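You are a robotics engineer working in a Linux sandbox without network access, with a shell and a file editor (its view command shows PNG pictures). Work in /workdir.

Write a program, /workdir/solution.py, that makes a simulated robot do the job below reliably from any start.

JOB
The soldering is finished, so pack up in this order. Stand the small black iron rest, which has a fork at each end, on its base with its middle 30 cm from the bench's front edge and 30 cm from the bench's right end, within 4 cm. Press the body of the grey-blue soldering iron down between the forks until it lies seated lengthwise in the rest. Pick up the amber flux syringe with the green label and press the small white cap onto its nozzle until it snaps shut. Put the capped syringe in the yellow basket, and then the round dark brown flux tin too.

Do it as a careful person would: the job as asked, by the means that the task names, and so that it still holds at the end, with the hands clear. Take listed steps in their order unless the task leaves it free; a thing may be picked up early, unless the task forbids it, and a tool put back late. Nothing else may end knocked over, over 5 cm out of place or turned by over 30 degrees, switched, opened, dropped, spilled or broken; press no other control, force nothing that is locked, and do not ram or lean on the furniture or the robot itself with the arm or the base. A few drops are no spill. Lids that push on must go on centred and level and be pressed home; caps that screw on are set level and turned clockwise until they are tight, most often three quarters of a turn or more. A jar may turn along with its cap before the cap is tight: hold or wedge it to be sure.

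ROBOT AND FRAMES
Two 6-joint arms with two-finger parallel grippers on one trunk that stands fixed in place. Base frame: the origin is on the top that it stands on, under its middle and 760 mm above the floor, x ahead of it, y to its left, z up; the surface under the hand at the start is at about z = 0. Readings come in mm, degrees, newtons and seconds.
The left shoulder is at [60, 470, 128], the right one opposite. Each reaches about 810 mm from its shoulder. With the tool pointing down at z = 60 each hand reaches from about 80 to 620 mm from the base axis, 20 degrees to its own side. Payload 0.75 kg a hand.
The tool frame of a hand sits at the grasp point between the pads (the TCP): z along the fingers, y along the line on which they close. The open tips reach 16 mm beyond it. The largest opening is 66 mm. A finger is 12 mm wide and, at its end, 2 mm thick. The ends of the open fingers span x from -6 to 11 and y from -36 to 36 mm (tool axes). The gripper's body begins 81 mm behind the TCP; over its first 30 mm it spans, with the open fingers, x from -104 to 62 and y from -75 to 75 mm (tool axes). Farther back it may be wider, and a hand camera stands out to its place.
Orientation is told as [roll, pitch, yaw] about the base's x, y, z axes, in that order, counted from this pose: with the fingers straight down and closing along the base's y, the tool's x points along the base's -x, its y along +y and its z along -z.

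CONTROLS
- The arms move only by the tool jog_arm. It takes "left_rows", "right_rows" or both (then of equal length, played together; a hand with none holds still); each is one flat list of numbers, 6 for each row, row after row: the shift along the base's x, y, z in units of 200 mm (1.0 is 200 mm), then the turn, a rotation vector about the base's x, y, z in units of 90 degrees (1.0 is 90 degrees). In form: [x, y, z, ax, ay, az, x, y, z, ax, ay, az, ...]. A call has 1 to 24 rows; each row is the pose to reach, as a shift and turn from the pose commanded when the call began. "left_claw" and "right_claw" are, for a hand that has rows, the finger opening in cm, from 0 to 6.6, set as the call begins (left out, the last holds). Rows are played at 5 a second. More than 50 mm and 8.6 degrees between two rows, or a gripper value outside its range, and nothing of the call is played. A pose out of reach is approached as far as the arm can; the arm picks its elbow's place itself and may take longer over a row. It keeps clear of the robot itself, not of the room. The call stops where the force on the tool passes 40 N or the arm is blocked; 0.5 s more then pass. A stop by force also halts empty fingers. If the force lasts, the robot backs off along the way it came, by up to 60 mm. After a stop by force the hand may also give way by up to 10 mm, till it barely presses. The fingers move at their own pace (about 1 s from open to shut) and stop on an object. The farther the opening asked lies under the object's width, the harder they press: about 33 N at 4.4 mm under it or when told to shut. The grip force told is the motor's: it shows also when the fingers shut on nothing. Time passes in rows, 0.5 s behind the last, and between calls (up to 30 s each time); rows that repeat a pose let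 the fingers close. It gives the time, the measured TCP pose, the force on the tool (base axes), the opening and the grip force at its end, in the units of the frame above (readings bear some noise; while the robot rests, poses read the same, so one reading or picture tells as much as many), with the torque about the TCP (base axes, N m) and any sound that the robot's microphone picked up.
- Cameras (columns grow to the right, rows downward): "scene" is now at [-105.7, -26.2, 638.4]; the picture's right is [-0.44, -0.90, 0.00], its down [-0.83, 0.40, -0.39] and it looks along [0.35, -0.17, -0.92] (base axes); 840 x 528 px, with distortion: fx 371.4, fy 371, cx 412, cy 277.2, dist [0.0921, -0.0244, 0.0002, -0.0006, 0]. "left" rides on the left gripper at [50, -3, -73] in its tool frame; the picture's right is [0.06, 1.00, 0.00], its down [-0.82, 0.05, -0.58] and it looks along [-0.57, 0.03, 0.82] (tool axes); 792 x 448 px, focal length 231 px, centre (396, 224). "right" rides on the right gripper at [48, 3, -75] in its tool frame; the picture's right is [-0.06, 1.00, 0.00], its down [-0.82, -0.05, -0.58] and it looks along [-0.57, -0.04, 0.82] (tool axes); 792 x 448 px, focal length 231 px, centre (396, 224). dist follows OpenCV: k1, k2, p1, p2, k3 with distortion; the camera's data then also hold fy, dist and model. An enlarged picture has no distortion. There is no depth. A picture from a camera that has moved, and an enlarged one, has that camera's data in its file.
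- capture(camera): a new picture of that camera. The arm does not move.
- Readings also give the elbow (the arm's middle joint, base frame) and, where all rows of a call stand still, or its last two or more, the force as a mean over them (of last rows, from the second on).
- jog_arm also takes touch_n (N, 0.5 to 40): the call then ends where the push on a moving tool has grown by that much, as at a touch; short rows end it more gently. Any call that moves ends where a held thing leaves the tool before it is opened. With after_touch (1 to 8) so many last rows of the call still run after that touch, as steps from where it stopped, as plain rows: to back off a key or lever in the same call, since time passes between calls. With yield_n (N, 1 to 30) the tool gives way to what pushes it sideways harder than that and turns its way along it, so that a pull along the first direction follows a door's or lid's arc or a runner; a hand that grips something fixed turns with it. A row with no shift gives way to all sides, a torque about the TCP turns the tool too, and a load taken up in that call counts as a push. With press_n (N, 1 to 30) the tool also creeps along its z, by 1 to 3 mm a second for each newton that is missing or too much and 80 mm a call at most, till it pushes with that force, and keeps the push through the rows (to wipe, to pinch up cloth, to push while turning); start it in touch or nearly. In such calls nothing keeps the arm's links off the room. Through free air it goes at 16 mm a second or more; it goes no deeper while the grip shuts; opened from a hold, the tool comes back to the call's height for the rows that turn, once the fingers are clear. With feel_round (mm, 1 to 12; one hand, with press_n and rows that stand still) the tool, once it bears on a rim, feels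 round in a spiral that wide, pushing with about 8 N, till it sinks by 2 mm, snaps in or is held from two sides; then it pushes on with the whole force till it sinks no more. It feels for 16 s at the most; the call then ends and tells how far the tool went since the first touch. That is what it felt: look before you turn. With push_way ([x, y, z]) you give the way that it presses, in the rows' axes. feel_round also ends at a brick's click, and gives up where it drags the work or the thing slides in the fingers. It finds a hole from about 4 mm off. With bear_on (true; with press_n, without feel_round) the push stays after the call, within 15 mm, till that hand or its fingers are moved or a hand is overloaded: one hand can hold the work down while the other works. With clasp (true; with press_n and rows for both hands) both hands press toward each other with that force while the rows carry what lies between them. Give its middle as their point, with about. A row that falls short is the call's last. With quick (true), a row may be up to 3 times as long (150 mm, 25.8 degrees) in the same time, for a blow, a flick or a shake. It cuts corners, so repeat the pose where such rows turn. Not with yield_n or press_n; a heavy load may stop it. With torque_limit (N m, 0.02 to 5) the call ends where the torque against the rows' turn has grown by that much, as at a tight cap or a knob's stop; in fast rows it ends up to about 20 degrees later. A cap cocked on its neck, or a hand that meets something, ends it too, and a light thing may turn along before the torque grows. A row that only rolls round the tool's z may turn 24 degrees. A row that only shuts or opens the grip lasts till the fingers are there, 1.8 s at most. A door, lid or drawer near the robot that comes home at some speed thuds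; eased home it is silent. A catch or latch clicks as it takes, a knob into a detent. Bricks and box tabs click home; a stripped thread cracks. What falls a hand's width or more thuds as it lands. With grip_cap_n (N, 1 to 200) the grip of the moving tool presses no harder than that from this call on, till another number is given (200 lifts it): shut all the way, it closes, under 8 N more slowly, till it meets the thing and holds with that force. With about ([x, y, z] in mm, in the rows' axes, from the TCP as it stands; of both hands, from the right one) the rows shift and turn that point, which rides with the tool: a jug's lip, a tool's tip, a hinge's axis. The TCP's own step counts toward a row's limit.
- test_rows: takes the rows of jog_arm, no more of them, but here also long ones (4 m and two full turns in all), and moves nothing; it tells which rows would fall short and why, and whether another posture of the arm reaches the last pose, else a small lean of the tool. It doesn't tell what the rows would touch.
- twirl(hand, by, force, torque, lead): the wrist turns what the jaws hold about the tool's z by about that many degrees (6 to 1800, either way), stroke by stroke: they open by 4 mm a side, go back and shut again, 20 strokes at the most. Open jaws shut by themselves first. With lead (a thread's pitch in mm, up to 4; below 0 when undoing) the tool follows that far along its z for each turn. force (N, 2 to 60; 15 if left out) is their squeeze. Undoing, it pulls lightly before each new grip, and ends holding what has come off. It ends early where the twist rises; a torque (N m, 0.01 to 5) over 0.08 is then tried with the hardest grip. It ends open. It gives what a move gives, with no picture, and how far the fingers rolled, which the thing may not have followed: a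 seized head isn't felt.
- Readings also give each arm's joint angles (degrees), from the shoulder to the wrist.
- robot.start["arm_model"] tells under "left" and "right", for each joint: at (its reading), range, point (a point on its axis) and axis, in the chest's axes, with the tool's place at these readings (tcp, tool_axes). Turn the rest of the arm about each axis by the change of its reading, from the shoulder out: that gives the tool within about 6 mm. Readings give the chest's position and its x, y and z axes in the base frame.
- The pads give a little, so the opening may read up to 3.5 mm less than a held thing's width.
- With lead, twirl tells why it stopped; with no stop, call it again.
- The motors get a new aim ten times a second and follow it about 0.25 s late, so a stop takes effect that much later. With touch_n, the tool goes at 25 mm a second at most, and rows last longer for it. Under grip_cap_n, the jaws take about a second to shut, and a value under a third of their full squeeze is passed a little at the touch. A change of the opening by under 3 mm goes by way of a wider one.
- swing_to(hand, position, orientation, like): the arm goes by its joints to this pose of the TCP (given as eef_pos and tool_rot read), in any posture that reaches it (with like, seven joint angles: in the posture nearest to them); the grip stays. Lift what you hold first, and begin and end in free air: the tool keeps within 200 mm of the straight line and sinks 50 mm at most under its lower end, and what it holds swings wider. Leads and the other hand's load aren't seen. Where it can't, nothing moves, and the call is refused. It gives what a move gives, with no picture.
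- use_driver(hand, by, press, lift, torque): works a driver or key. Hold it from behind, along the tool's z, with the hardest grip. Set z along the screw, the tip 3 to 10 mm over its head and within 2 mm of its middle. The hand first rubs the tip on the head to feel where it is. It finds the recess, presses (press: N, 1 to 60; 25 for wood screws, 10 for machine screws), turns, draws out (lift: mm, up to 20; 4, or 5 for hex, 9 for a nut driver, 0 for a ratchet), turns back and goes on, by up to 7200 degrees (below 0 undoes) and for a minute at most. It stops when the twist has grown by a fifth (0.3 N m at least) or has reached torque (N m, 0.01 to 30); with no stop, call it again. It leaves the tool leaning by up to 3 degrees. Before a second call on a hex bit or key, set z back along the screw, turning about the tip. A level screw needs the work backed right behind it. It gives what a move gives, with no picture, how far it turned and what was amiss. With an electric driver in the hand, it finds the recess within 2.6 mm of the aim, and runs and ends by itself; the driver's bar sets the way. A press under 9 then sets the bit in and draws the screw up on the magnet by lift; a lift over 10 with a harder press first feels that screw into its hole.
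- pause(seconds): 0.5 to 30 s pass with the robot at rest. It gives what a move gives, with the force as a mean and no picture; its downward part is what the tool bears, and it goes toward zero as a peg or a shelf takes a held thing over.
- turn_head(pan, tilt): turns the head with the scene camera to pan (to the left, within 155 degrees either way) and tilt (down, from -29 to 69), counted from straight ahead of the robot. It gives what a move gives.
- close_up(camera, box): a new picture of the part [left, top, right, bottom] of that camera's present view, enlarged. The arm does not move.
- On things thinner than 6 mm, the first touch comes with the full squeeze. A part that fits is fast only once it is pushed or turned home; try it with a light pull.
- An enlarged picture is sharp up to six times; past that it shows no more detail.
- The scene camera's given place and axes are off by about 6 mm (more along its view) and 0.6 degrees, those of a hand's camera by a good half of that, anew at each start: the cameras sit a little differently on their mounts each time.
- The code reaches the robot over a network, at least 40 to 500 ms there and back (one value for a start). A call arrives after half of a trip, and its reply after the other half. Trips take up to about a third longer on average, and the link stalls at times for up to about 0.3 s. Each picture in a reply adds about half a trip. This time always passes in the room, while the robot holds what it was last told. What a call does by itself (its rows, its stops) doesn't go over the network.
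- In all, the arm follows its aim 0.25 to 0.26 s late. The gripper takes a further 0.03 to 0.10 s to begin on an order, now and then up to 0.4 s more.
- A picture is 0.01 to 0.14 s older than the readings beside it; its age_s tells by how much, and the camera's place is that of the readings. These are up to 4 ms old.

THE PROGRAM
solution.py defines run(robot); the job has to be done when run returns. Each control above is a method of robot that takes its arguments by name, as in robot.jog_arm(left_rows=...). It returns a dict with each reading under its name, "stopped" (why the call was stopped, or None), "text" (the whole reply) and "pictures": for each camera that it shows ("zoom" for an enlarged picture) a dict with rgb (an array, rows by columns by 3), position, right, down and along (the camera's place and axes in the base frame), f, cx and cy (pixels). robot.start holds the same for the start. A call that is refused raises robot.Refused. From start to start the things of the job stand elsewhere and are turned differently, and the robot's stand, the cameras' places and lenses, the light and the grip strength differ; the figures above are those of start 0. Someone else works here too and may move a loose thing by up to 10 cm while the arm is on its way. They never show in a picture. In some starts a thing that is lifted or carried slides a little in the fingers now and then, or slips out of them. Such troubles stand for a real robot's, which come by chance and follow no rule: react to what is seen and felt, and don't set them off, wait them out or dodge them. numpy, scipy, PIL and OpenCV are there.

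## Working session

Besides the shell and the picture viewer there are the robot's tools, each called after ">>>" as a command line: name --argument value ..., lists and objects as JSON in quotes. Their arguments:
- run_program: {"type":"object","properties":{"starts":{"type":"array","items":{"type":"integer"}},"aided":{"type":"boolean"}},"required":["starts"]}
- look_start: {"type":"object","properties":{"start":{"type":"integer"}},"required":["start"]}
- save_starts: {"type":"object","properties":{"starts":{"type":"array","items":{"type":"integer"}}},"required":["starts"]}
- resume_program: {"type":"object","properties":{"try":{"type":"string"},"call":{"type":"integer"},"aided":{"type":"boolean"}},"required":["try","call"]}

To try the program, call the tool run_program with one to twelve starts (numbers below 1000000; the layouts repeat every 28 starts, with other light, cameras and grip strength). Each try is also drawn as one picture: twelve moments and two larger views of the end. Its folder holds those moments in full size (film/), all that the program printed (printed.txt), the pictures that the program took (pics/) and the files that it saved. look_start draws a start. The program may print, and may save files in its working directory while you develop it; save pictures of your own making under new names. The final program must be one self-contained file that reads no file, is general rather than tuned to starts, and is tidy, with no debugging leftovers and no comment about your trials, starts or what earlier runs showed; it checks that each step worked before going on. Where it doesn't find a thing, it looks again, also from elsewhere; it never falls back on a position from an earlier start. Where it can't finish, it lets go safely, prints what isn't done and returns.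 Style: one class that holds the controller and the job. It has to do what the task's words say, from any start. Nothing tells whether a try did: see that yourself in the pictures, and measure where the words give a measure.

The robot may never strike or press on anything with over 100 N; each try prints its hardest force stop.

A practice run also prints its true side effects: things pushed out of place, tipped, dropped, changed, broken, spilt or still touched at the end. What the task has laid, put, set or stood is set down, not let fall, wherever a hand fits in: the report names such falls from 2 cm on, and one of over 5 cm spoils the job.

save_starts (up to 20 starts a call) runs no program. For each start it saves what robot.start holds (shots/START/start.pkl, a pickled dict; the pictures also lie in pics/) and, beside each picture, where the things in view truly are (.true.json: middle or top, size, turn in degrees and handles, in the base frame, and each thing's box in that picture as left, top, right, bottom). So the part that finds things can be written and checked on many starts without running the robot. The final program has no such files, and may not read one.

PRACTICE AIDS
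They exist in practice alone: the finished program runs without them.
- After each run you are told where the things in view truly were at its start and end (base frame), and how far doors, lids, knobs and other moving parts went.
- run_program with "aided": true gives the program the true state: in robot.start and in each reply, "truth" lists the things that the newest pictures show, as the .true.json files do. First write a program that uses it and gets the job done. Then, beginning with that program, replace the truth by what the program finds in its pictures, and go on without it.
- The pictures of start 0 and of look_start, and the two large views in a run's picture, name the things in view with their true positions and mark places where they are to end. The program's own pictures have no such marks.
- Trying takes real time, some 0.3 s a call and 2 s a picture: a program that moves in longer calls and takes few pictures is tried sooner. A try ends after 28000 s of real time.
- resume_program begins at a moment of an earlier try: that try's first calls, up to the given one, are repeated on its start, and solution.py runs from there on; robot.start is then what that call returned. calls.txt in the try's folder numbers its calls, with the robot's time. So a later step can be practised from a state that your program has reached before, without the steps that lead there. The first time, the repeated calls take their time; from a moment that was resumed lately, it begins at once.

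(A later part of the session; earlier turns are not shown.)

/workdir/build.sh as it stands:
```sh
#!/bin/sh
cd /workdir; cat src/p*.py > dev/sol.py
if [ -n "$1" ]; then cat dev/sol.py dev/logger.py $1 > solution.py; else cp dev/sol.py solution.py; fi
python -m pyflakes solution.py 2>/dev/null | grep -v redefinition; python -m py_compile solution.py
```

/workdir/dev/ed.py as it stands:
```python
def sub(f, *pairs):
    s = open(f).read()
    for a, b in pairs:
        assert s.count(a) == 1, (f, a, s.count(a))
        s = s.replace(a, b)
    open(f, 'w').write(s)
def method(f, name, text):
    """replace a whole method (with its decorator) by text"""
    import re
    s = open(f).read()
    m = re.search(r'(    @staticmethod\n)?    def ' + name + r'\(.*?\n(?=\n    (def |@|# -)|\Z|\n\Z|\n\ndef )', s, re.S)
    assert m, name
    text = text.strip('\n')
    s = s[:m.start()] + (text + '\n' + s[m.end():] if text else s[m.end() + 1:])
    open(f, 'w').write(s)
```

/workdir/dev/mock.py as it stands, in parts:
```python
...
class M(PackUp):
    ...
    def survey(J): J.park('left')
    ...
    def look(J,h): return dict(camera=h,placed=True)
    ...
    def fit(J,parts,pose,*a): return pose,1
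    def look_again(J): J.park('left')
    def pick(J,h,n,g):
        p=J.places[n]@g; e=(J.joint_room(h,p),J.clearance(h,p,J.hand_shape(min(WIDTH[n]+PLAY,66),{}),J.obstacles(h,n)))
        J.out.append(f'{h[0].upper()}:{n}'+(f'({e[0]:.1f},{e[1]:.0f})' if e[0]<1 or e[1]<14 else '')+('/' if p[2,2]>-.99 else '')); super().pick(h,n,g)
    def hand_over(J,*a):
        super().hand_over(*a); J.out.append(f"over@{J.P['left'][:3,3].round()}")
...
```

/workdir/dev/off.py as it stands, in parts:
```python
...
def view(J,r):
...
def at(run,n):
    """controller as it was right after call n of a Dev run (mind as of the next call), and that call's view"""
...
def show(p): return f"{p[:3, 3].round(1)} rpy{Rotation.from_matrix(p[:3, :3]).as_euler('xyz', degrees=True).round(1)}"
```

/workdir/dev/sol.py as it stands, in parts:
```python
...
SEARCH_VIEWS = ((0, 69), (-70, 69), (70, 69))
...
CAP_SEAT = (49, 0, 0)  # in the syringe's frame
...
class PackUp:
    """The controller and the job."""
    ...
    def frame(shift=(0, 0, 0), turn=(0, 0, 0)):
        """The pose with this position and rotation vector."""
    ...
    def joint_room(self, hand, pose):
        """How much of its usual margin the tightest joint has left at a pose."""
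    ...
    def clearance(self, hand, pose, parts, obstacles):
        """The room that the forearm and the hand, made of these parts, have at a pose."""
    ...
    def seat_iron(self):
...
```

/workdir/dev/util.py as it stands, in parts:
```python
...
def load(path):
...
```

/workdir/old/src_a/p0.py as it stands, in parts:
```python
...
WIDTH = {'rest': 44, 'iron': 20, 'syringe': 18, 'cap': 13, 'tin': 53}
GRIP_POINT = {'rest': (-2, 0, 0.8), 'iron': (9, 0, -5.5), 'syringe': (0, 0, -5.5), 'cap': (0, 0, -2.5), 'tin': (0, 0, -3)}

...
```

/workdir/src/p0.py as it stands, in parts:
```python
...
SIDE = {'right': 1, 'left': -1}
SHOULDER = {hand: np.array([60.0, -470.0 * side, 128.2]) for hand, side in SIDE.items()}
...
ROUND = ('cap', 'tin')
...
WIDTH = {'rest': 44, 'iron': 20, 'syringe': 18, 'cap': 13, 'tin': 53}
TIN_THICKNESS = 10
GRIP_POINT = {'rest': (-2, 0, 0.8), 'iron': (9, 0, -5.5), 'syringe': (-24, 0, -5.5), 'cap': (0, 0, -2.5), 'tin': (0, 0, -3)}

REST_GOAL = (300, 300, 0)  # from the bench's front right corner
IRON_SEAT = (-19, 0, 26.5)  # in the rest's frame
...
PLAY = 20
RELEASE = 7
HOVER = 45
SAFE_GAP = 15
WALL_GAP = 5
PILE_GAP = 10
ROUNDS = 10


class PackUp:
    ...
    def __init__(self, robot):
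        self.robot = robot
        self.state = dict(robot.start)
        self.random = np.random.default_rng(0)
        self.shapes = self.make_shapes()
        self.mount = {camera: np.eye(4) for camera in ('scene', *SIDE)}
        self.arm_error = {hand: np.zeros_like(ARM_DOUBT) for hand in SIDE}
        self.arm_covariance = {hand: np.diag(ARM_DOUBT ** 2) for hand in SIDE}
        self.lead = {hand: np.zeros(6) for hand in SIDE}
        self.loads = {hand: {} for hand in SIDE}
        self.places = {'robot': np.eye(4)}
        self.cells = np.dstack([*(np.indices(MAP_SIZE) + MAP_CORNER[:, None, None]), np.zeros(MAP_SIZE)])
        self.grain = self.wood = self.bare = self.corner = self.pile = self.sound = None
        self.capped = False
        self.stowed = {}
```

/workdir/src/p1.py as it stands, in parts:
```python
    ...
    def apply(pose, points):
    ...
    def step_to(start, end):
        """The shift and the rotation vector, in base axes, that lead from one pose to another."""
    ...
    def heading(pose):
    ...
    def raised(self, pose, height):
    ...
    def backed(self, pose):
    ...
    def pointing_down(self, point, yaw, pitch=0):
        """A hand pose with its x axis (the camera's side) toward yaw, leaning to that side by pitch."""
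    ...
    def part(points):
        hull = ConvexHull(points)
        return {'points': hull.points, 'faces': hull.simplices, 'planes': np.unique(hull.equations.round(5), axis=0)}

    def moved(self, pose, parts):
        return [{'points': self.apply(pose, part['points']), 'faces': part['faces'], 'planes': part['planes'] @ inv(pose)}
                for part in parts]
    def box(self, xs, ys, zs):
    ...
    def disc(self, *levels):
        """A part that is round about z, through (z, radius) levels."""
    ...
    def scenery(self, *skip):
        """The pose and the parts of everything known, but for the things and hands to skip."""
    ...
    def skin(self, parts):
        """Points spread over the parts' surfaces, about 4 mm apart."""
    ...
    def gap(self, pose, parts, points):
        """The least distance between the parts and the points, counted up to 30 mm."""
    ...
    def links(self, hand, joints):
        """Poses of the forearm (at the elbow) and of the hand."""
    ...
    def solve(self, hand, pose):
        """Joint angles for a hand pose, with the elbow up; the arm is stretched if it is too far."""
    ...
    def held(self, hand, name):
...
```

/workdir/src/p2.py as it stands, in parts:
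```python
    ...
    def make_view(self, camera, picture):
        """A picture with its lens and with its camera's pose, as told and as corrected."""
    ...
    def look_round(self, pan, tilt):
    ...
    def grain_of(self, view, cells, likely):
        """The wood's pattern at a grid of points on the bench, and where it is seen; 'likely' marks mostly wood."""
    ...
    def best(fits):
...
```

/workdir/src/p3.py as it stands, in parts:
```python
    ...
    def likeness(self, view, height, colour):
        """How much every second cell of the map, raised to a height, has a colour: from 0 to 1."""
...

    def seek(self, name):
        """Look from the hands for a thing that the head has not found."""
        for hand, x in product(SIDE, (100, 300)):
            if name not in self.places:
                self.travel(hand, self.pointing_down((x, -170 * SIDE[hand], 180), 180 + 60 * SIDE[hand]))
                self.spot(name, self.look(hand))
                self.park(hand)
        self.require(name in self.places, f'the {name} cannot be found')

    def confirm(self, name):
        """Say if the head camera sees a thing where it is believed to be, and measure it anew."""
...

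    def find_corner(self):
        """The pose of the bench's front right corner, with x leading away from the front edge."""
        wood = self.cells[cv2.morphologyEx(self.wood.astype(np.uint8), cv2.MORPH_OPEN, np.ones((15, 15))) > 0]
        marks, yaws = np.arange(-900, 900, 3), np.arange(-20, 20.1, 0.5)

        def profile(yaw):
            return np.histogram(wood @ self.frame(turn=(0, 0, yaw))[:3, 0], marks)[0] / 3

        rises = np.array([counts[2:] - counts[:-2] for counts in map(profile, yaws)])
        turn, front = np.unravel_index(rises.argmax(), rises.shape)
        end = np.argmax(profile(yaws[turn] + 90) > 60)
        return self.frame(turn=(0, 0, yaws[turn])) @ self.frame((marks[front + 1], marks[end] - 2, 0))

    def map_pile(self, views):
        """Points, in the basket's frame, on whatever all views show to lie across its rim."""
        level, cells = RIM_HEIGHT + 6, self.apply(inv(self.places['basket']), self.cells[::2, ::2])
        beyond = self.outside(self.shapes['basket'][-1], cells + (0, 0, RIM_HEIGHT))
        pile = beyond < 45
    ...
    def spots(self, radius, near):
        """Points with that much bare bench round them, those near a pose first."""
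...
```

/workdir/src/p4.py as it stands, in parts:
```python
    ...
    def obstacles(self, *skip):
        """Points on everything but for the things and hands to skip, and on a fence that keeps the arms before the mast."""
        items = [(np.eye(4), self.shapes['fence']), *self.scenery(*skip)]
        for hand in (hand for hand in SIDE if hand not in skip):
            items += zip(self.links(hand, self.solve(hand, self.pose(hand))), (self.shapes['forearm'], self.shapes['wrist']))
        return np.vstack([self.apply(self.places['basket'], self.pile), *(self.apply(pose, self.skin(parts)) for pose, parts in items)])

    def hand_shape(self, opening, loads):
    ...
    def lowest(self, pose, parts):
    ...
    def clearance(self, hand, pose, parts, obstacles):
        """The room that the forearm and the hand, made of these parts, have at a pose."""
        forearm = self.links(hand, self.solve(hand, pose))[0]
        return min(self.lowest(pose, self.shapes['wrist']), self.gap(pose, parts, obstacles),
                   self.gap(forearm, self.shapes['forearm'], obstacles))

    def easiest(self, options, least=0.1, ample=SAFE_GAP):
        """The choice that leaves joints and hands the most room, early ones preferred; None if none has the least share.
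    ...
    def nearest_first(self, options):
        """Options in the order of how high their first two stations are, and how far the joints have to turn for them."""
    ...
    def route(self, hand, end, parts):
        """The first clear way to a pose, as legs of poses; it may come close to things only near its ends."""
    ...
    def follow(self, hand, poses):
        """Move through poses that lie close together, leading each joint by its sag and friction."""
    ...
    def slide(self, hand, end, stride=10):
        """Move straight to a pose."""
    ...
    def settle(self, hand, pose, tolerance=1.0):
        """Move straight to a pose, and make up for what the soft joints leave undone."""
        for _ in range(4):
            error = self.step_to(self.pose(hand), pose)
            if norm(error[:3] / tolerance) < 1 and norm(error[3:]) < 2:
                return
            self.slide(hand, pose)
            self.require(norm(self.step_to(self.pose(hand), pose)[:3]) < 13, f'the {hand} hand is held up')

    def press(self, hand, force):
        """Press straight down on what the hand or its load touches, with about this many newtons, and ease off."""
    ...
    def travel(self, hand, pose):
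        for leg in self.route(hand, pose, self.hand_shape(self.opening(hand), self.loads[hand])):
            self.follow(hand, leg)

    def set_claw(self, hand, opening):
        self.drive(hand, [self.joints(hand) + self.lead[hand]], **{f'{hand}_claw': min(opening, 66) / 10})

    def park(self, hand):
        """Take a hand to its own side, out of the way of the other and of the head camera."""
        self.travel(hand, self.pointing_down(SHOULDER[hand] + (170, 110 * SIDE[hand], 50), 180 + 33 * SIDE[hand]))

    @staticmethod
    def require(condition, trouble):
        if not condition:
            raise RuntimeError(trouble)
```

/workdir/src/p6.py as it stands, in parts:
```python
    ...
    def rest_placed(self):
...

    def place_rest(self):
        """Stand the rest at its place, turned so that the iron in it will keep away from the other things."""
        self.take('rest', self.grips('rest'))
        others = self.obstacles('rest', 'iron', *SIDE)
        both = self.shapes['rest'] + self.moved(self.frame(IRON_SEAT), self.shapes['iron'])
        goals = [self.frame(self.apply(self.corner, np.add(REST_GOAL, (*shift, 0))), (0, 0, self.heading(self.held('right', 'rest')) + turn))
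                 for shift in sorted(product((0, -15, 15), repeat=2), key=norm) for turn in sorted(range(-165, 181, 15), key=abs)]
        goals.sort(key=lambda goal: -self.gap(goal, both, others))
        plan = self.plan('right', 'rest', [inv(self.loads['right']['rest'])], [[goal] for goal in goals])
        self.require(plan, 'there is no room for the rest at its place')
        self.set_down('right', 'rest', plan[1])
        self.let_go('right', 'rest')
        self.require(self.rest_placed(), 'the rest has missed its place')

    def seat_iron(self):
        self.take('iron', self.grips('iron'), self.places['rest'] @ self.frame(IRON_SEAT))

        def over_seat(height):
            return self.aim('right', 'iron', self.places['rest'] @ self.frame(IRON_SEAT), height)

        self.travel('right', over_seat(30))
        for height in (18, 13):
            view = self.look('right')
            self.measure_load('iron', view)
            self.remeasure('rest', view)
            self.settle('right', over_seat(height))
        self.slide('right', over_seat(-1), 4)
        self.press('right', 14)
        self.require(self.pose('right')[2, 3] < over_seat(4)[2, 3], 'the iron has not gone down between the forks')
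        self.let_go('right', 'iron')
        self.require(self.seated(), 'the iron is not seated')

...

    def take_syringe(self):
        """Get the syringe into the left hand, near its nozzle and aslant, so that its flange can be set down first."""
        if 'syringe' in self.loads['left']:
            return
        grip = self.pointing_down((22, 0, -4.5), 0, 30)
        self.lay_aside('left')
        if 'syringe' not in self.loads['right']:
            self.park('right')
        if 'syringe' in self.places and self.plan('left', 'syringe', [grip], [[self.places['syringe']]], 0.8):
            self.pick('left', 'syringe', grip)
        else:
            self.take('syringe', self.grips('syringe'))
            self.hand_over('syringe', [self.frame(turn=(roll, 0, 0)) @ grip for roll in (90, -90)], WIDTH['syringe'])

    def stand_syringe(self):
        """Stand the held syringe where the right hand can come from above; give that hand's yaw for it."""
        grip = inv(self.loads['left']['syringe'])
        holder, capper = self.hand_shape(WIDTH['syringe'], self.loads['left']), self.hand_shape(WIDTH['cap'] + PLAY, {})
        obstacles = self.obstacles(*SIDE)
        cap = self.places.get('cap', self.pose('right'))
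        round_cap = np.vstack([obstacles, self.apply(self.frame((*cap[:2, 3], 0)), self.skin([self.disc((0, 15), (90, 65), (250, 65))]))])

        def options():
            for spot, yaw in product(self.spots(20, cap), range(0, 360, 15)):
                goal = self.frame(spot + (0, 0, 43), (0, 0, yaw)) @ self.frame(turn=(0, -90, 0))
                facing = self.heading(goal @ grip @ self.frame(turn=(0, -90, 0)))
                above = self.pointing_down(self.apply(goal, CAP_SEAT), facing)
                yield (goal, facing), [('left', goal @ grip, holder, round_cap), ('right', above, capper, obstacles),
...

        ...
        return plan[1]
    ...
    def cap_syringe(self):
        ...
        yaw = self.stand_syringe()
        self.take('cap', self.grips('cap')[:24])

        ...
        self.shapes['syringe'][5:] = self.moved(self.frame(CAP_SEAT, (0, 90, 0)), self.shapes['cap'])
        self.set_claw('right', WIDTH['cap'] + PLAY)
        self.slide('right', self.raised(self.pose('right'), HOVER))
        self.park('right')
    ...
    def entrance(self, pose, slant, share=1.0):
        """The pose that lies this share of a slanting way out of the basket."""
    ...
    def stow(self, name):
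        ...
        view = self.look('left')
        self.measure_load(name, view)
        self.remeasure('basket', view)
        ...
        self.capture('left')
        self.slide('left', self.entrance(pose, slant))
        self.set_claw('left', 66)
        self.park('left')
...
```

View /workdir/pics/a.jpg

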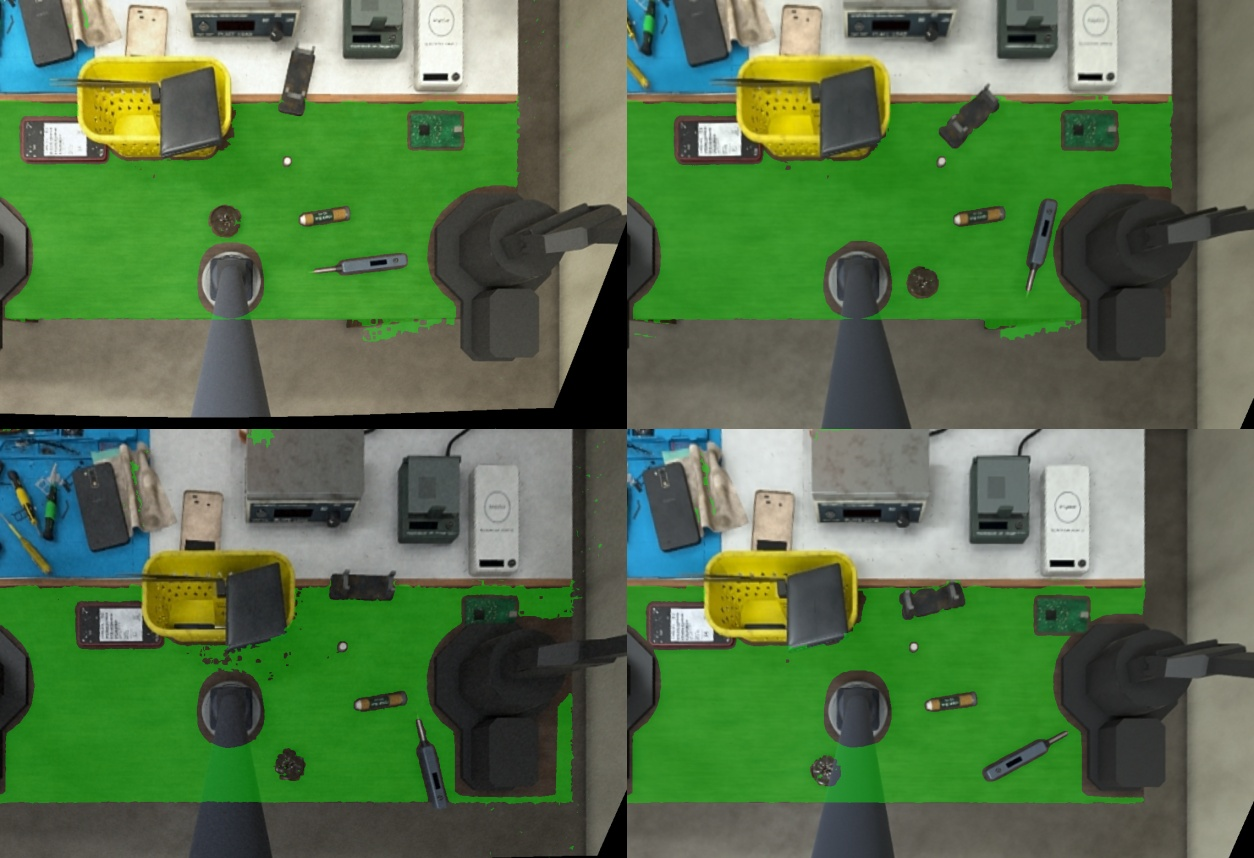

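```bash
cd /workdir && cat > dev/x.py <<'E'
from ed import *
method('src/p3.py','find_corner','''
    def find_corner(self):
        """The pose of the bench's front right corner, with x leading away from the front edge."""
        wood = self.cells[self.wood]
        white = self.likeness(self.look_round(*SEARCH_VIEWS[0]), 0, 'white') > 0.2
        top = self.cells[self.wood | white.repeat(2, axis=0).repeat(2, axis=1)]
        marks = np.arange(-700, 0, 3)

        def longest_edge(points, yaw):
            counts = np.histogram(points @ self.frame(turn=(0, 0, yaw))[:3, 0], marks)[0]
            rises = counts[2:] - counts[:-2]
            return rises.max(), marks[rises.argmax() + 1], yaw

        _, front, yaw = max(longest_edge(wood, yaw) for yaw in np.arange(-20, 20.1, 0.5))
        _, end, _ = longest_edge(top, yaw + 90)
        return self.frame(turn=(0, 0, yaw)) @ self.frame((front, end, 0))
''')
E
python dev/x.py; ./build.sh; ls shots | tr '\n' ' '
cat > dev/t23.py <<'E'
from off import *
import os,json
for run in ('019_start0','019_start2','019_start5','019_start11'):
    J,v=at(run,10); J.look_round=lambda *a:v; print(show(J.find_corner()))
for s in sorted(map(int,os.listdir('shots'))):
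    st=pickle.load(open(f'shots/{s}/start.pkl','rb')); J=PackUp(types.SimpleNamespace(start=st)); v=J.make_view('scene',st['pictures']['scene']); J.look_round=lambda *a:v
    J.wood=J.grain_of(v,J.cells,(abs(J.cells[..., 0] - 30) < 70) & (abs(abs(J.cells[..., 1]) - 200) < 120))[1]
    T={x['name']:x for x in json.load(open(f'/workdir/shots/{s}/pics/000_scene.true.json'))['things']}
    c=J.find_corner(); w=(J.likeness(v,0,'white')>0.2)&(J.cells[::2,::2,0]>250)&(abs(J.cells[::2,::2,1]-c[1,3]-30)<20)
    print(s,(c[:2,3]-np.array(T['flux syringe']['centre'][:2])+(181,354)).round().astype(int),w.sum(),end='; ')
E
python dev/t23.py
```

```text
0 1 10 11 12 13 14 15 16 17 18 19 2 20 21 22 23 24 25 26 27 28 29 3 30 31 32 33 34 35 36 37 38 39 4 5 6 7 8 9 [ -61. -523.    0.] rpy[0. 0. 0.]
[ -61. -574.    0.] rpy[0. 0. 0.]
[-160. -622.    0.] rpy[0. 0. 0.]
[-160. -523.    0.] rpy[0. 0. 0.]
0 [ 2 -3] 1720; 1 [-4  3] 1740; 2 [14 14] 1520; 3 [-6  4] 1720; 4 [5 6] 1607; 5 [ 0 25] 2680; 6 [-12  -8] 1740; 7 [-1  0] 1634; 8 [  2 -13] 1660; 9 [ 3 -3] 1680; 10 [-11  10] 1840; 11 [ 5 10] 2680; 12 [ 4 -4] 1640; 13 [3 0] 1660; 14 [-9 15] 1820; 15 [ -7 -13] 1720; 16 [2 5] 1700; 17 [-1  0] 2680; 18 [ -6 -11] 1740; 19 [-1  3] 1700; 20 [6 1] 2160; 21 [-3  4] 1737; 22 [-6  4] 1670; 23 [ -9 -12] 1680; 24 [10 23] 1696; 25 [0 8] 1758; 26 [-5  8] 2185; 27 [ 8 -9] 1560; 28 [-6  1] 1740; 29 [-4  9] 1765; 30 [-3 -9] 1671; 31 [-21 -11] 1820; 32 [11  6] 1539; 33 [ -3 -38] 2508; 34 [-5 10] 1776; 35 [-4  9] 1780; 36 [-1  8] 1633; 37 [1 6] 1640; 38 [-6  1] 1820; 39 [ 0 -3] 2680; 
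```

```bash
cd /workdir && cat > src/p5.py <<'E'

    # ------------------------------------------------------------------ picking up and setting down

    def grips(self, name, pitches=(0, 15, -15)):
        """Hand poses in a thing's own frame that take it off the bench."""
        yaws = range(0, 360, 15 if name in ROUND else 180)
        return [self.pointing_down(GRIP_POINT[name], yaw, pitch) for pitch in pitches for yaw in yaws]

    def stations(self, hand, name, *skip):
        """A function that gives the stations of a hand that comes down to a pose to take or leave a thing."""
        obstacles = self.obstacles(hand, name, *skip)
        parts = self.hand_shape(OPENING[name], self.loads[hand])
        return lambda pose: [(hand, self.raised(pose, height), parts, obstacles) for height in (0, HOVER)]

    def choose_grip(self, hand, name, grips, least):
        stations = self.stations(hand, name)
        return self.easiest(((grip, stations(self.places[name] @ grip)) for grip in grips), least)

    def remeasure(self, name, view):
        """Measure a thing from close by, and make sure that it is still there."""
        spread = (3, 3, 1 if view['placed'] and name != 'rest' else 3, 0.3, 0.3, 0 if name in ROUND else 2)
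        pose, quality = self.fit(self.shapes[name], self.places[name], [view], spread, self.scenery(name))
        self.require(quality > 0.4, f'the {name} is not where it was')
        self.places[name] = pose

    def measure_load(self, name, view):
        """Measure how a thing lies in the hand that took the view, more widely if it has slid; say if that worked."""
        hand = view['camera']
        pose, parts, screens = self.pose(hand), self.moved(self.loads[hand][name], self.shapes[name]), self.scenery(name)
        spread = np.array((2, 1.5, 1, 0, 0, 0) if name == 'cap' else (3, 1.5, 2, 2, 4, 2))
        seen, quality = self.fit(parts, pose, [view], spread, screens)
        if quality < 0.6:
            guesses = [pose @ self.frame((x, 0, z), (0, turn, 0)) for x, z, turn in product((0, -7, 7), (0, 4), (0, -15, 15))]
            slid, better = self.best(self.fit(parts, guess, [view], spread, screens) for guess in guesses)
            seen, quality = self.best([(seen, quality), (slid, better - 0.1)])
        if quality > 0.35:
            self.loads[hand][name] = inv(pose) @ seen @ self.loads[hand][name]
        return quality > 0.35

    def check_load(self, name, view):
        self.require(self.measure_load(name, view), f'the {name} is not in the hand as it was')

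    def grasp(self, hand, width):
        """Shut the fingers; unless they meet something of about this width, open them again."""
        opening = self.opening(hand)
        self.set_claw(hand, 0)
        holding = abs(self.opening(hand) - width + 1) < 5
        if not holding:
            self.set_claw(hand, opening)
        self.require(holding, f'the {hand} hand missed its grip')

    def take_hold(self, hand, name, grip):
        self.set_claw(hand, OPENING[name])
        self.travel(hand, self.raised(self.places[name] @ grip, HOVER))
        self.remeasure(name, self.look(hand))
        self.settle(hand, self.raised(self.places[name] @ grip, 22), 2.5)
        self.remeasure(name, self.look(hand))
        self.settle(hand, self.places[name] @ grip, (2, 2, 0.9))
        self.grasp(hand, WIDTH[name])
        self.loads[hand][name] = inv(self.pose(hand)) @ self.places.pop(name)

    def pick(self, hand, name, grip):
        self.take_hold(hand, name, grip)
        self.slide(hand, self.raised(self.pose(hand), CARRY))
        self.check_load(name, self.look(hand))

    def aim(self, hand, name, goal, height=0):
        """The pose at which a hand holds its load that high over a goal."""
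        return self.raised(goal, height) @ inv(self.loads[hand][name])

    def set_down(self, hand, name, goal):
        """Carry a load to a pose on the bench and let it touch there."""
        self.travel(hand, self.aim(hand, name, goal, CARRY))
        self.measure_load(name, self.look(hand))
        self.settle(hand, self.aim(hand, name, goal, 8), 3)
        self.slide(hand, self.aim(hand, name, goal, -1), 4)
        self.press(hand, 2)

    def let_go(self, hand, name):
        """Open the hand, lift it off its load and see that the load stays."""
        self.places[name] = self.held(hand, name)
        self.loads[hand].clear()
        self.set_claw(hand, OPENING[name])
        self.back_off(hand, self.raised(self.pose(hand), HOVER))
        self.remeasure(name, self.look(hand))

    def lay_aside(self, hand, grips=()):
        """Lay what a hand holds on a free spot near by; given grips, so that the other hand can use one of them."""
        for name, load in list(self.loads[hand].items()):
            own, others = (self.stations(each, name, *SIDE) for each in sorted(SIDE, key=lambda each: each != hand))
            poses = [self.pointing_down((0, 0, 0), self.heading(self.pose(hand)), pitch) @ load for pitch in range(-30, 41)]
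            lying = min((self.raised(pose, -self.lowest(pose, self.shapes[name])) for pose in poses), key=lambda pose: pose[2, 3])
            goals = (self.frame(spot, (0, 0, turn)) @ lying for spot in self.spots(50, self.pose(hand)) for turn in TURNS[:13])
            goal = self.easiest((goal, own(goal @ inv(load)) + further)
                                for goal in goals for further in [others(goal @ grip) for grip in grips] or [[]])
            self.require(goal is not None, f'there is no room to lay the {name} down')
            self.set_down(hand, name, goal)
            self.let_go(hand, name)
            self.park(hand)

    def pull_out(self, name):
        """Slide a thing away from the right arm's base, with the fingers leaning over it."""
        grips = [self.frame((x, 0, OPENING[name] / 2 * np.sin(np.radians(abs(lean))) - 2)) @ grip @ self.frame(turn=(lean, 0, 0))
                 for lean in (0, 12, -12, 18, -18, 24, -24) for x in (0, -20, 20) for grip in self.grips(name, [0])]
        grip = self.choose_grip('right', name, grips, 0.1)
        self.require(grip is not None, f'there is no way to reach the {name}')
        self.take_hold('right', name, grip)
        self.slide('right', self.frame((0, 45, 2)) @ self.pose('right'), 5)
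        self.press('right', 2)
        self.let_go('right', name)

    def take(self, name, grips):
        """Pick a thing up with the right hand; if that is hard to do, first bring it to a better place."""
        self.seek(name)
        if self.choose_grip('right', name, grips, 0.6) is None:
            grip = None if self.loads['left'] else self.choose_grip('left', name, self.grips(name), 0.4)
            if grip is not None:
                self.pick('left', name, grip)
                self.lay_aside('left', self.grips(name, [0]))
            elif name == 'iron':
                self.pull_out(name)
        grip = self.choose_grip('right', name, grips, 0.1)
        self.require(grip is not None, f'there is no way to take the {name}')
        self.pick('right', name, grip)

    def hand_over(self, name, grips, width):
        """Pass a thing from the right hand to the left, which takes it across that width with one of the grips."""
        giver, laden = self.hand_shape(OPENING[name], {}), self.hand_shape(OPENING[name], self.loads['right'])
        taker, obstacles, pairs = self.hand_shape(width + PLAY, {}), self.obstacles(*SIDE), []
        for grip in grips:
            other = self.loads['right'][name] @ grip
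            if self.gap(other, taker, self.skin(giver)) > SAFE_GAP / 2:
                between = np.eye(4)
                between[:3, :3] = Rotation.align_vectors([(0, 0, 1), other[:3, 2]], [(1, 0, 1), (-1, 0, 1)])[0].as_matrix()
                pairs.append((grip, inv(between), inv(between) @ other))

        def options():
            for height, spot, yaw in product((40, 70, 100, 150), self.spots(40, self.frame((150, 0, 0)))[:150:2], range(0, 181, 30)):
                middle = self.pointing_down(spot + (0, 0, height), yaw)
                for grip, right, left in ((grip, middle @ right, middle @ left) for grip, right, left in pairs):
                    yield (grip, right), [('left', left, taker, obstacles), ('right', right, laden, obstacles),
                                          ('left', self.backed(left), taker, obstacles), ('right', self.backed(right), giver, obstacles)]

        plan = self.easiest(self.nearest_first(options()), ample=20)
        self.require(plan, f'there is no room to hand the {name} over')
        grip, pose = plan
        self.set_claw('left', width + PLAY)
        self.travel('right', pose)
        self.travel('left', self.backed(self.held('right', name) @ grip))
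        self.check_load(name, self.look('right'))
        self.look('left')
        self.settle('left', self.held('right', name) @ grip, 1.5)
        self.grasp('left', width)
        self.loads['left'][name] = inv(self.pose('left')) @ self.held('right', name)
        self.loads['right'].clear()
        self.set_claw('right', OPENING[name])
        self.back_off('right', self.backed(self.pose('right')))
        self.park('right')
E
cat > dev/x.py <<'E'
from ed import *
sub('src/p0.py',("TIN_THICKNESS = 10\n","OPENING = {'rest': 64, 'iron': 33, 'syringe': 36, 'cap': 33, 'tin': 66}\nTIN_THICKNESS = 10\n"),
 ("HOVER = 45\n","HOVER = 45\nCARRY = 18\n"),("ROUNDS = 10\n","TURNS = sorted(range(-165, 181, 15), key=abs)\nROUNDS = 10\n"),
 ("        self.loads = {","        self.retreat = {}\n        self.barred = []\n        self.loads = {"))
sub('src/p1.py',("""        return {
            'robot': mast + [part for x, y, _ in SHOULDER.values() for part in self.moved(self.frame((x, y, 0)), base)],
            'fence': [self.box((-400, -60), (-1, 1), (195, 260))],
""","""        guarded = [self.disc((0, 112), (88, 112)), self.disc((88, 67), (150, 67)), self.box((-208, 0), (-67, 67), (0, 100))]
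        feet = [self.frame((x, y, 0)) for x, y, _ in SHOULDER.values()]
        return {
            'robot': mast + [part for foot in feet for part in self.moved(foot, base)],
            'fence': [self.box((-400, -60), (-1, 1), (195, 260)), *(part for foot in feet for part in self.moved(foot, guarded))],
"""))
sub('src/p4.py',('''"""Points on everything but for the things and hands to skip, and on a fence that keeps the arms before the mast."""''',
 '''"""Points on all but the things and hands to skip; a fence keeps the arms before the mast and off their bases."""'''),
 ("""        forearm = self.links(hand, self.solve(hand, pose))[0]
""","""        if any(norm(self.step_to(pose, barred)) < 12 for barred in self.barred):
            return 0
        forearm = self.links(hand, self.solve(hand, pose))[0]
"""),
 ("""            self.require(norm(self.step_to(self.pose(hand), pose)[:3]) < 13, f'the {hand} hand is held up')
""","""            arrived = norm(self.step_to(self.pose(hand), pose)[:3]) < 13
            if not arrived:
                self.barred.append(pose)
            self.require(arrived, f'the {hand} hand is held up')
"""),
 ("""        for leg in self.route(hand, pose, self.hand_shape(self.opening(hand), self.loads[hand])):
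            self.follow(hand, leg)
""","""        \"\"\"Move by a clear way to a pose, which is where the hand returns to after any trouble close by.\"\"\"
        self.retreat.pop(hand, None)
        for leg in self.route(hand, pose, self.hand_shape(self.opening(hand), self.loads[hand])):
            self.follow(hand, leg)
        self.retreat[hand] = pose

    def back_off(self, hand, pose):
        self.retreat.pop(hand, None)
        self.slide(hand, pose)
"""),("min(opening, 66) / 10","min(opening, 66) / 10"))
method('src/p4.py','park','''
    def park(self, hand):
        """Take a hand to its own side, out of the way of the other and of the head camera; a load stays low."""
        side = SIDE[hand]
        pose = self.pointing_down(SHOULDER[hand] + (170, 110 * side, 50), 180 + 33 * side)
        if self.loads[hand]:
            pose = self.pointing_down(SHOULDER[hand] + (0, 200 * side, 0), -90 * side)
            pose = self.raised(pose, CARRY - self.lowest(pose, self.hand_shape(0, self.loads[hand])))
        self.travel(hand, pose)
''')
method('src/p3.py','seek','''
    def seek(self, name):
        """Look from the empty hands for a thing that the head has not found."""
        for hand, x in product(SIDE, (100, 300)):
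            if name not in self.places and not self.loads[hand]:
                self.travel(hand, self.pointing_down((x, -170 * SIDE[hand], 180), 180 + 60 * SIDE[hand]))
                self.spot(name, self.look(hand))
                self.park(hand)
        self.require(name in self.places, f'the {name} cannot be found')
''')
method('src/p6.py','place_rest','''
    def place_rest(self):
        """Stand the rest at its place, turned so that the iron in it will keep away from the other things."""
        self.take('rest', self.grips('rest'))
        others, stations = self.obstacles('rest', 'iron', *SIDE), self.stations('right', 'rest')
        both = self.shapes['rest'] + self.moved(self.frame(IRON_SEAT), self.shapes['iron'])
        goals = [self.frame(self.apply(self.corner, np.add(REST_GOAL, (*shift, 0))), (0, 0, self.heading(self.held('right', 'rest')) + turn))
                 for shift in sorted(product((0, -15, 15), repeat=2), key=norm) for turn in TURNS]
        goals.sort(key=lambda goal: -self.gap(goal, both, others))
        goal = self.easiest((goal, stations(self.aim('right', 'rest', goal))) for goal in goals)
        self.require(goal is not None, 'there is no room for the rest at its place')
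        self.set_down('right', 'rest', goal)
        self.let_go('right', 'rest')
        self.require(self.rest_placed(), 'the rest has missed its place')
''')
method('src/p6.py','take_syringe','''
    def take_syringe(self):
        """Get the syringe into the left hand, near its nozzle and aslant, so that its flange can be set down first."""
        if 'syringe' in self.loads['left']:
            return
        grip = self.pointing_down((22, 0, -4.5), 0, 30)
        self.lay_aside('left')
        self.seek('syringe')
        self.park('right')
        if self.choose_grip('left', 'syringe', [grip], 0.8) is None:
            self.take('syringe', self.grips('syringe'))
            self.lay_aside('right', [grip])
        self.pick('left', 'syringe', grip)
''')
sub('src/p6.py',("self.grips('iron'), self.places['rest'] @ self.frame(IRON_SEAT))","self.grips('iron'))"),
 ("self.measure_load('iron', view)","self.check_load('iron', view)"),("self.measure_load(name, view)","self.check_load(name, view)"),
 ("self.hand_shape(WIDTH['cap'] + PLAY, {})","self.hand_shape(OPENING['cap'], {})"),("self.grips('cap')[:24]","self.grips('cap', [0])"),
 ("""        self.set_claw('right', WIDTH['cap'] + PLAY)
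        self.slide('right', self.raised""","""        self.set_claw('right', OPENING['cap'])
        self.back_off('right', self.raised"""),
 ("        self.slide('left', self.entrance(pose, slant))\n","        self.back_off('left', self.entrance(pose, slant))\n"))
sub('src/p0.py',("'syringe': (-24, 0, -5.5)","'syringe': (0, 0, -5.5)"))
sub('dev/mock.py',("min(WIDTH[n]+PLAY,66)","OPENING[n]"),("def pick(J,h,n,g)","def take_hold(J,h,n,g)"),("super().pick(h,n,g)","super().take_hold(h,n,g)"),
 ("('/' if p[2,2]>-.99 else '')","(f'/{np.degrees(np.arccos(-p[2,2])):.0f}' if p[2,2]>-.99 else '')"),
 ("    def hand_over(J,*a):","    def let_go(J,h,n):\n        super().let_go(h,n); J.out+=[f'@{J.places[n][:2,3].round()}{J.heading(J.places[n]):.0f}']*(n in ('syringe','tin'))\n    def hand_over(J,*a):"))
E
python dev/x.py; ./build.sh; OMP_NUM_THREADS=1 python dev/mock.py 0 2 5 11 14 20 4 17
```

```text
0 [0 0] 36s R:rest z24 R:iron z51 L:syringe/30 z98 R:cap z230 cap@[ -10 -220] qr[128 0 65 45] ql[69 72 29 93] gap6 z214 L:tin(1.9,8) ROUTE left 7 to [115 -20 20] z20 @[115 -20]-42 R:tin(2.0,14) z94 over@[209 -91 51] z201
2 [  0 -50] 25s R:rest z21 R:iron(2.5,12)/24 R:iron(1.9,9) z52 R:syringe z22 @[ 115 -170]114 L:syringe/30 z97 R:cap z126 cap@[ -10 -220] qr[128 0 65 45] ql[69 72 29 93] gap7 z214 R:tin z95 over@[ 209 -141 51] z201
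5 [-100 -100] 72s R:rest z22 R:iron/18 R:iron(2.1,14)/15 z98 R:syringe z24 @[ -10 -195]69 L:syringe(1.1,13)/30 ROUTE left 6 to [68 52 83] z357 R:cap z147 cap@[65 55] qr[ 58 0 85 -45] ql[129 -86 54 -45] gap6 ROUTE left 12 to [ 90 65 183] z214 R:tin z100 over@[ -54 -141 111] z186
11 [-100    0] 122s R:rest z22 R:iron ROUTE right 11 to [ 138 -210 50] z172 R:syringe z22 @[ 15 -195]69 L:syringe/30 z403 R:cap(0.9,18) z311 cap@[40 80] qr[ 45 -0 91 -58] ql[121 -68 69 -45] gap6 z239 L:tin/15 z227 @[ 40 -120]-60 R:tin z44 over@[ 21 -116 51] z183
14 [  0 -50] 54s R:rest z22 R:iron(2.4,9)/24 ROUTE right 13 to [ 120 -337 53] R:iron(1.8,9) z53 R:syringe z22 @[ 140 -195]99 L:syringe/30 z96 R:cap z174 cap@[ -10 -195] qr[124 0 65 59] ql[66 70 46 86] gap7 z214 L:tin(2.1,7) ROUTE left 12 to [100 39 47] ROUTE left 7 to [ 90 -70 20] z48 @[ 90 -70]-64 R:tin(2.3,14) z69 over@[ 21 -141 51] z183
20 [-50 -50] 28s R:rest z23 R:iron(2.3,14)/18 R:iron/15 z50 R:syringe z22 @[ 65 -195]99 L:syringe/30 z96 R:cap z123 cap@[ -60 -195] qr[121 0 65 68] ql[67 71 41 87] gap7 z214 R:tin z70 over@[ 19 -139 81] z183
4 [0 0] 59s R:rest z19 R:iron ROUTE right -1 to [ 235 -212 50] z50 L:syringe/30 z98 R:cap z230 cap@[ -10 -220] qr[128 0 65 45] ql[69 72 29 93] gap6 z214 L:tin/15 z157 @[ 90 -70]72 R:tin z69 over@[ 21 -116 51] z183
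17 [-100 -100] 92s R:rest z26 R:iron/15 ROUTE right 10 to [ 145 -308 50] z50 R:syringe z24 @[ -10 -195]69 L:syringe(1.1,13)/30 ROUTE left 5 to [68 52 83] z432 R:cap z147 cap@[65 55] qr[ 58 0 85 -45] ql[129 -86 54 -45] gap6 ROUTE left 12 to [ 90 65 183] z214 R:tin FAIL the right hand has no clear way
```

```bash
cd /workdir && cat > dev/t24.py <<'E'
from mock import *
def go(s):
    J=M(s); J.survey(); J.place_rest(); J.seat_iron(); J.take_syringe(); out=[str(s)+show(J.P['left'])+str(J.solve('left',J.P['left']).round())]
    grip=inv(J.loads['left']['syringe']); holder,capper=J.hand_shape(18,J.loads['left']),J.hand_shape(33,{}); ob=J.obstacles(*SIDE); cap=J.places['cap']
    rc=J.apply(J.frame((*cap[:2,3],0)),J.skin([J.disc((0,15),(90,65),(250,65))])); R=[]
    for spot,yaw in product(J.spots(20,cap),range(0,360,15)):
        goal=J.frame(spot+(0,0,43),(0,0,yaw))@J.frame(turn=(0,-90,0)); facing=J.heading(goal@grip@J.frame(turn=(0,-90,0))); above=J.pointing_down(J.apply(goal,CAP_SEAT),facing)
        a=min(J.joint_room('left',goal@grip),J.joint_room('left',J.raised(goal@grip,20))); b=J.joint_room('right',above)
        if min(a,b)<0.5: continue
        c=J.clearance('left',goal@grip,holder,ob)
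        if c<10: continue
        d=J.clearance('right',above,capper,ob)
        if d<10: continue
        R.append((J.clearance('left',goal@grip,holder,rc),spot[:2].astype(int),round(facing),round(a,1),round(b,1),round(c),round(d),J.solve('left',goal@grip).round().astype(int)))
    R.sort(key=lambda r:-r[0]); out.append(str(len(R)))
    out+=[' '.join(map(str,(round(r[0]),*r[1:]))) for r in R if r[1][1]<0][:12]
    return '\n'.join(out)
for r in Pool(2).map(go,[5,11]): print(r)
E
OMP_NUM_THREADS=1 python dev/t24.py
```

```text
5[  -2.1 -174.5   21.5] rpy[180.  30.  69.][ 93.  46.  60.  13.  46. -25.]
17
17 [-110 -170] -150 1.1 2.5 17 30 [91 50 61 67 53 85]
14 [-110 -195] -150 0.7 2.6 28 30 [91 56 49 63 56 92]
4 [ -85 -220] -135 0.9 2.8 21 30 [91 52 56 65 41 97]
3 [ -85 -170] -150 1.1 2.6 11 30 [88 50 61 67 56 84]
0 [ -85 -195] -150 0.7 2.7 19 30 [88 56 49 63 58 91]
-6 [ -60 -270] -120 0.6 3.1 13 30 [ 93  58  44  51  31 119]
-12 [ -60 -220] -135 0.9 2.9 16 30 [89 52 56 65 43 95]
-18 [ -35 -245] -120 1.0 3.0 14 30 [ 90  51  58  62  29 105]
-19 [ -35 -270] -120 0.6 3.1 25 30 [ 90  58  44  53  33 116]
-27 [ -10 -270] -120 0.6 3.1 16 30 [ 88  58  44  54  35 114]
-39 [  15 -270] -120 0.5 3.1 11 30 [ 85  59  43  55  37 112]
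11[  22.9 -174.5   21.5] rpy[180.  30.  69.][ 90.  46.  60.  14.  47. -28.]
75
5 [ 190 -170] -135 0.7 2.6 16 30 [63 56 49 63 67 86]
-13 [ -60 -270] -120 0.6 3.1 13 30 [ 93  58  44  51  31 119]
-16 [ 190 -220] -105 1.1 2.8 15 30 [71 48 64 68 32 96]
-16 [ 190 -220] -120 0.7 2.8 16 30 [67 57 47 63 51 96]
-18 [-110 -170] -150 1.1 2.5 17 30 [91 50 61 67 53 85]
-18 [ 190 -245] -105 0.8 2.9 10 30 [ 72  54  53  60  33 106]
-19 [  90 -120] -165 0.6 2.4 12 30 [69 59 43 59 89 77]
-19 [ -85 -220] -135 0.9 2.8 21 30 [91 52 56 65 41 97]
-21 [  15 -195] -135 1.1 2.8 12 30 [81 48 64 69 49 86]
-22 [  90 -245] -105 0.6 3.1 12 30 [ 82  48  64  64  22 105]
-22 [  40 -220] -135 0.8 3.0 12 30 [79 55 50 64 53 93]
-22 [ -10 -170] -150 1.0 2.7 12 30 [81 51 58 65 63 82]
```

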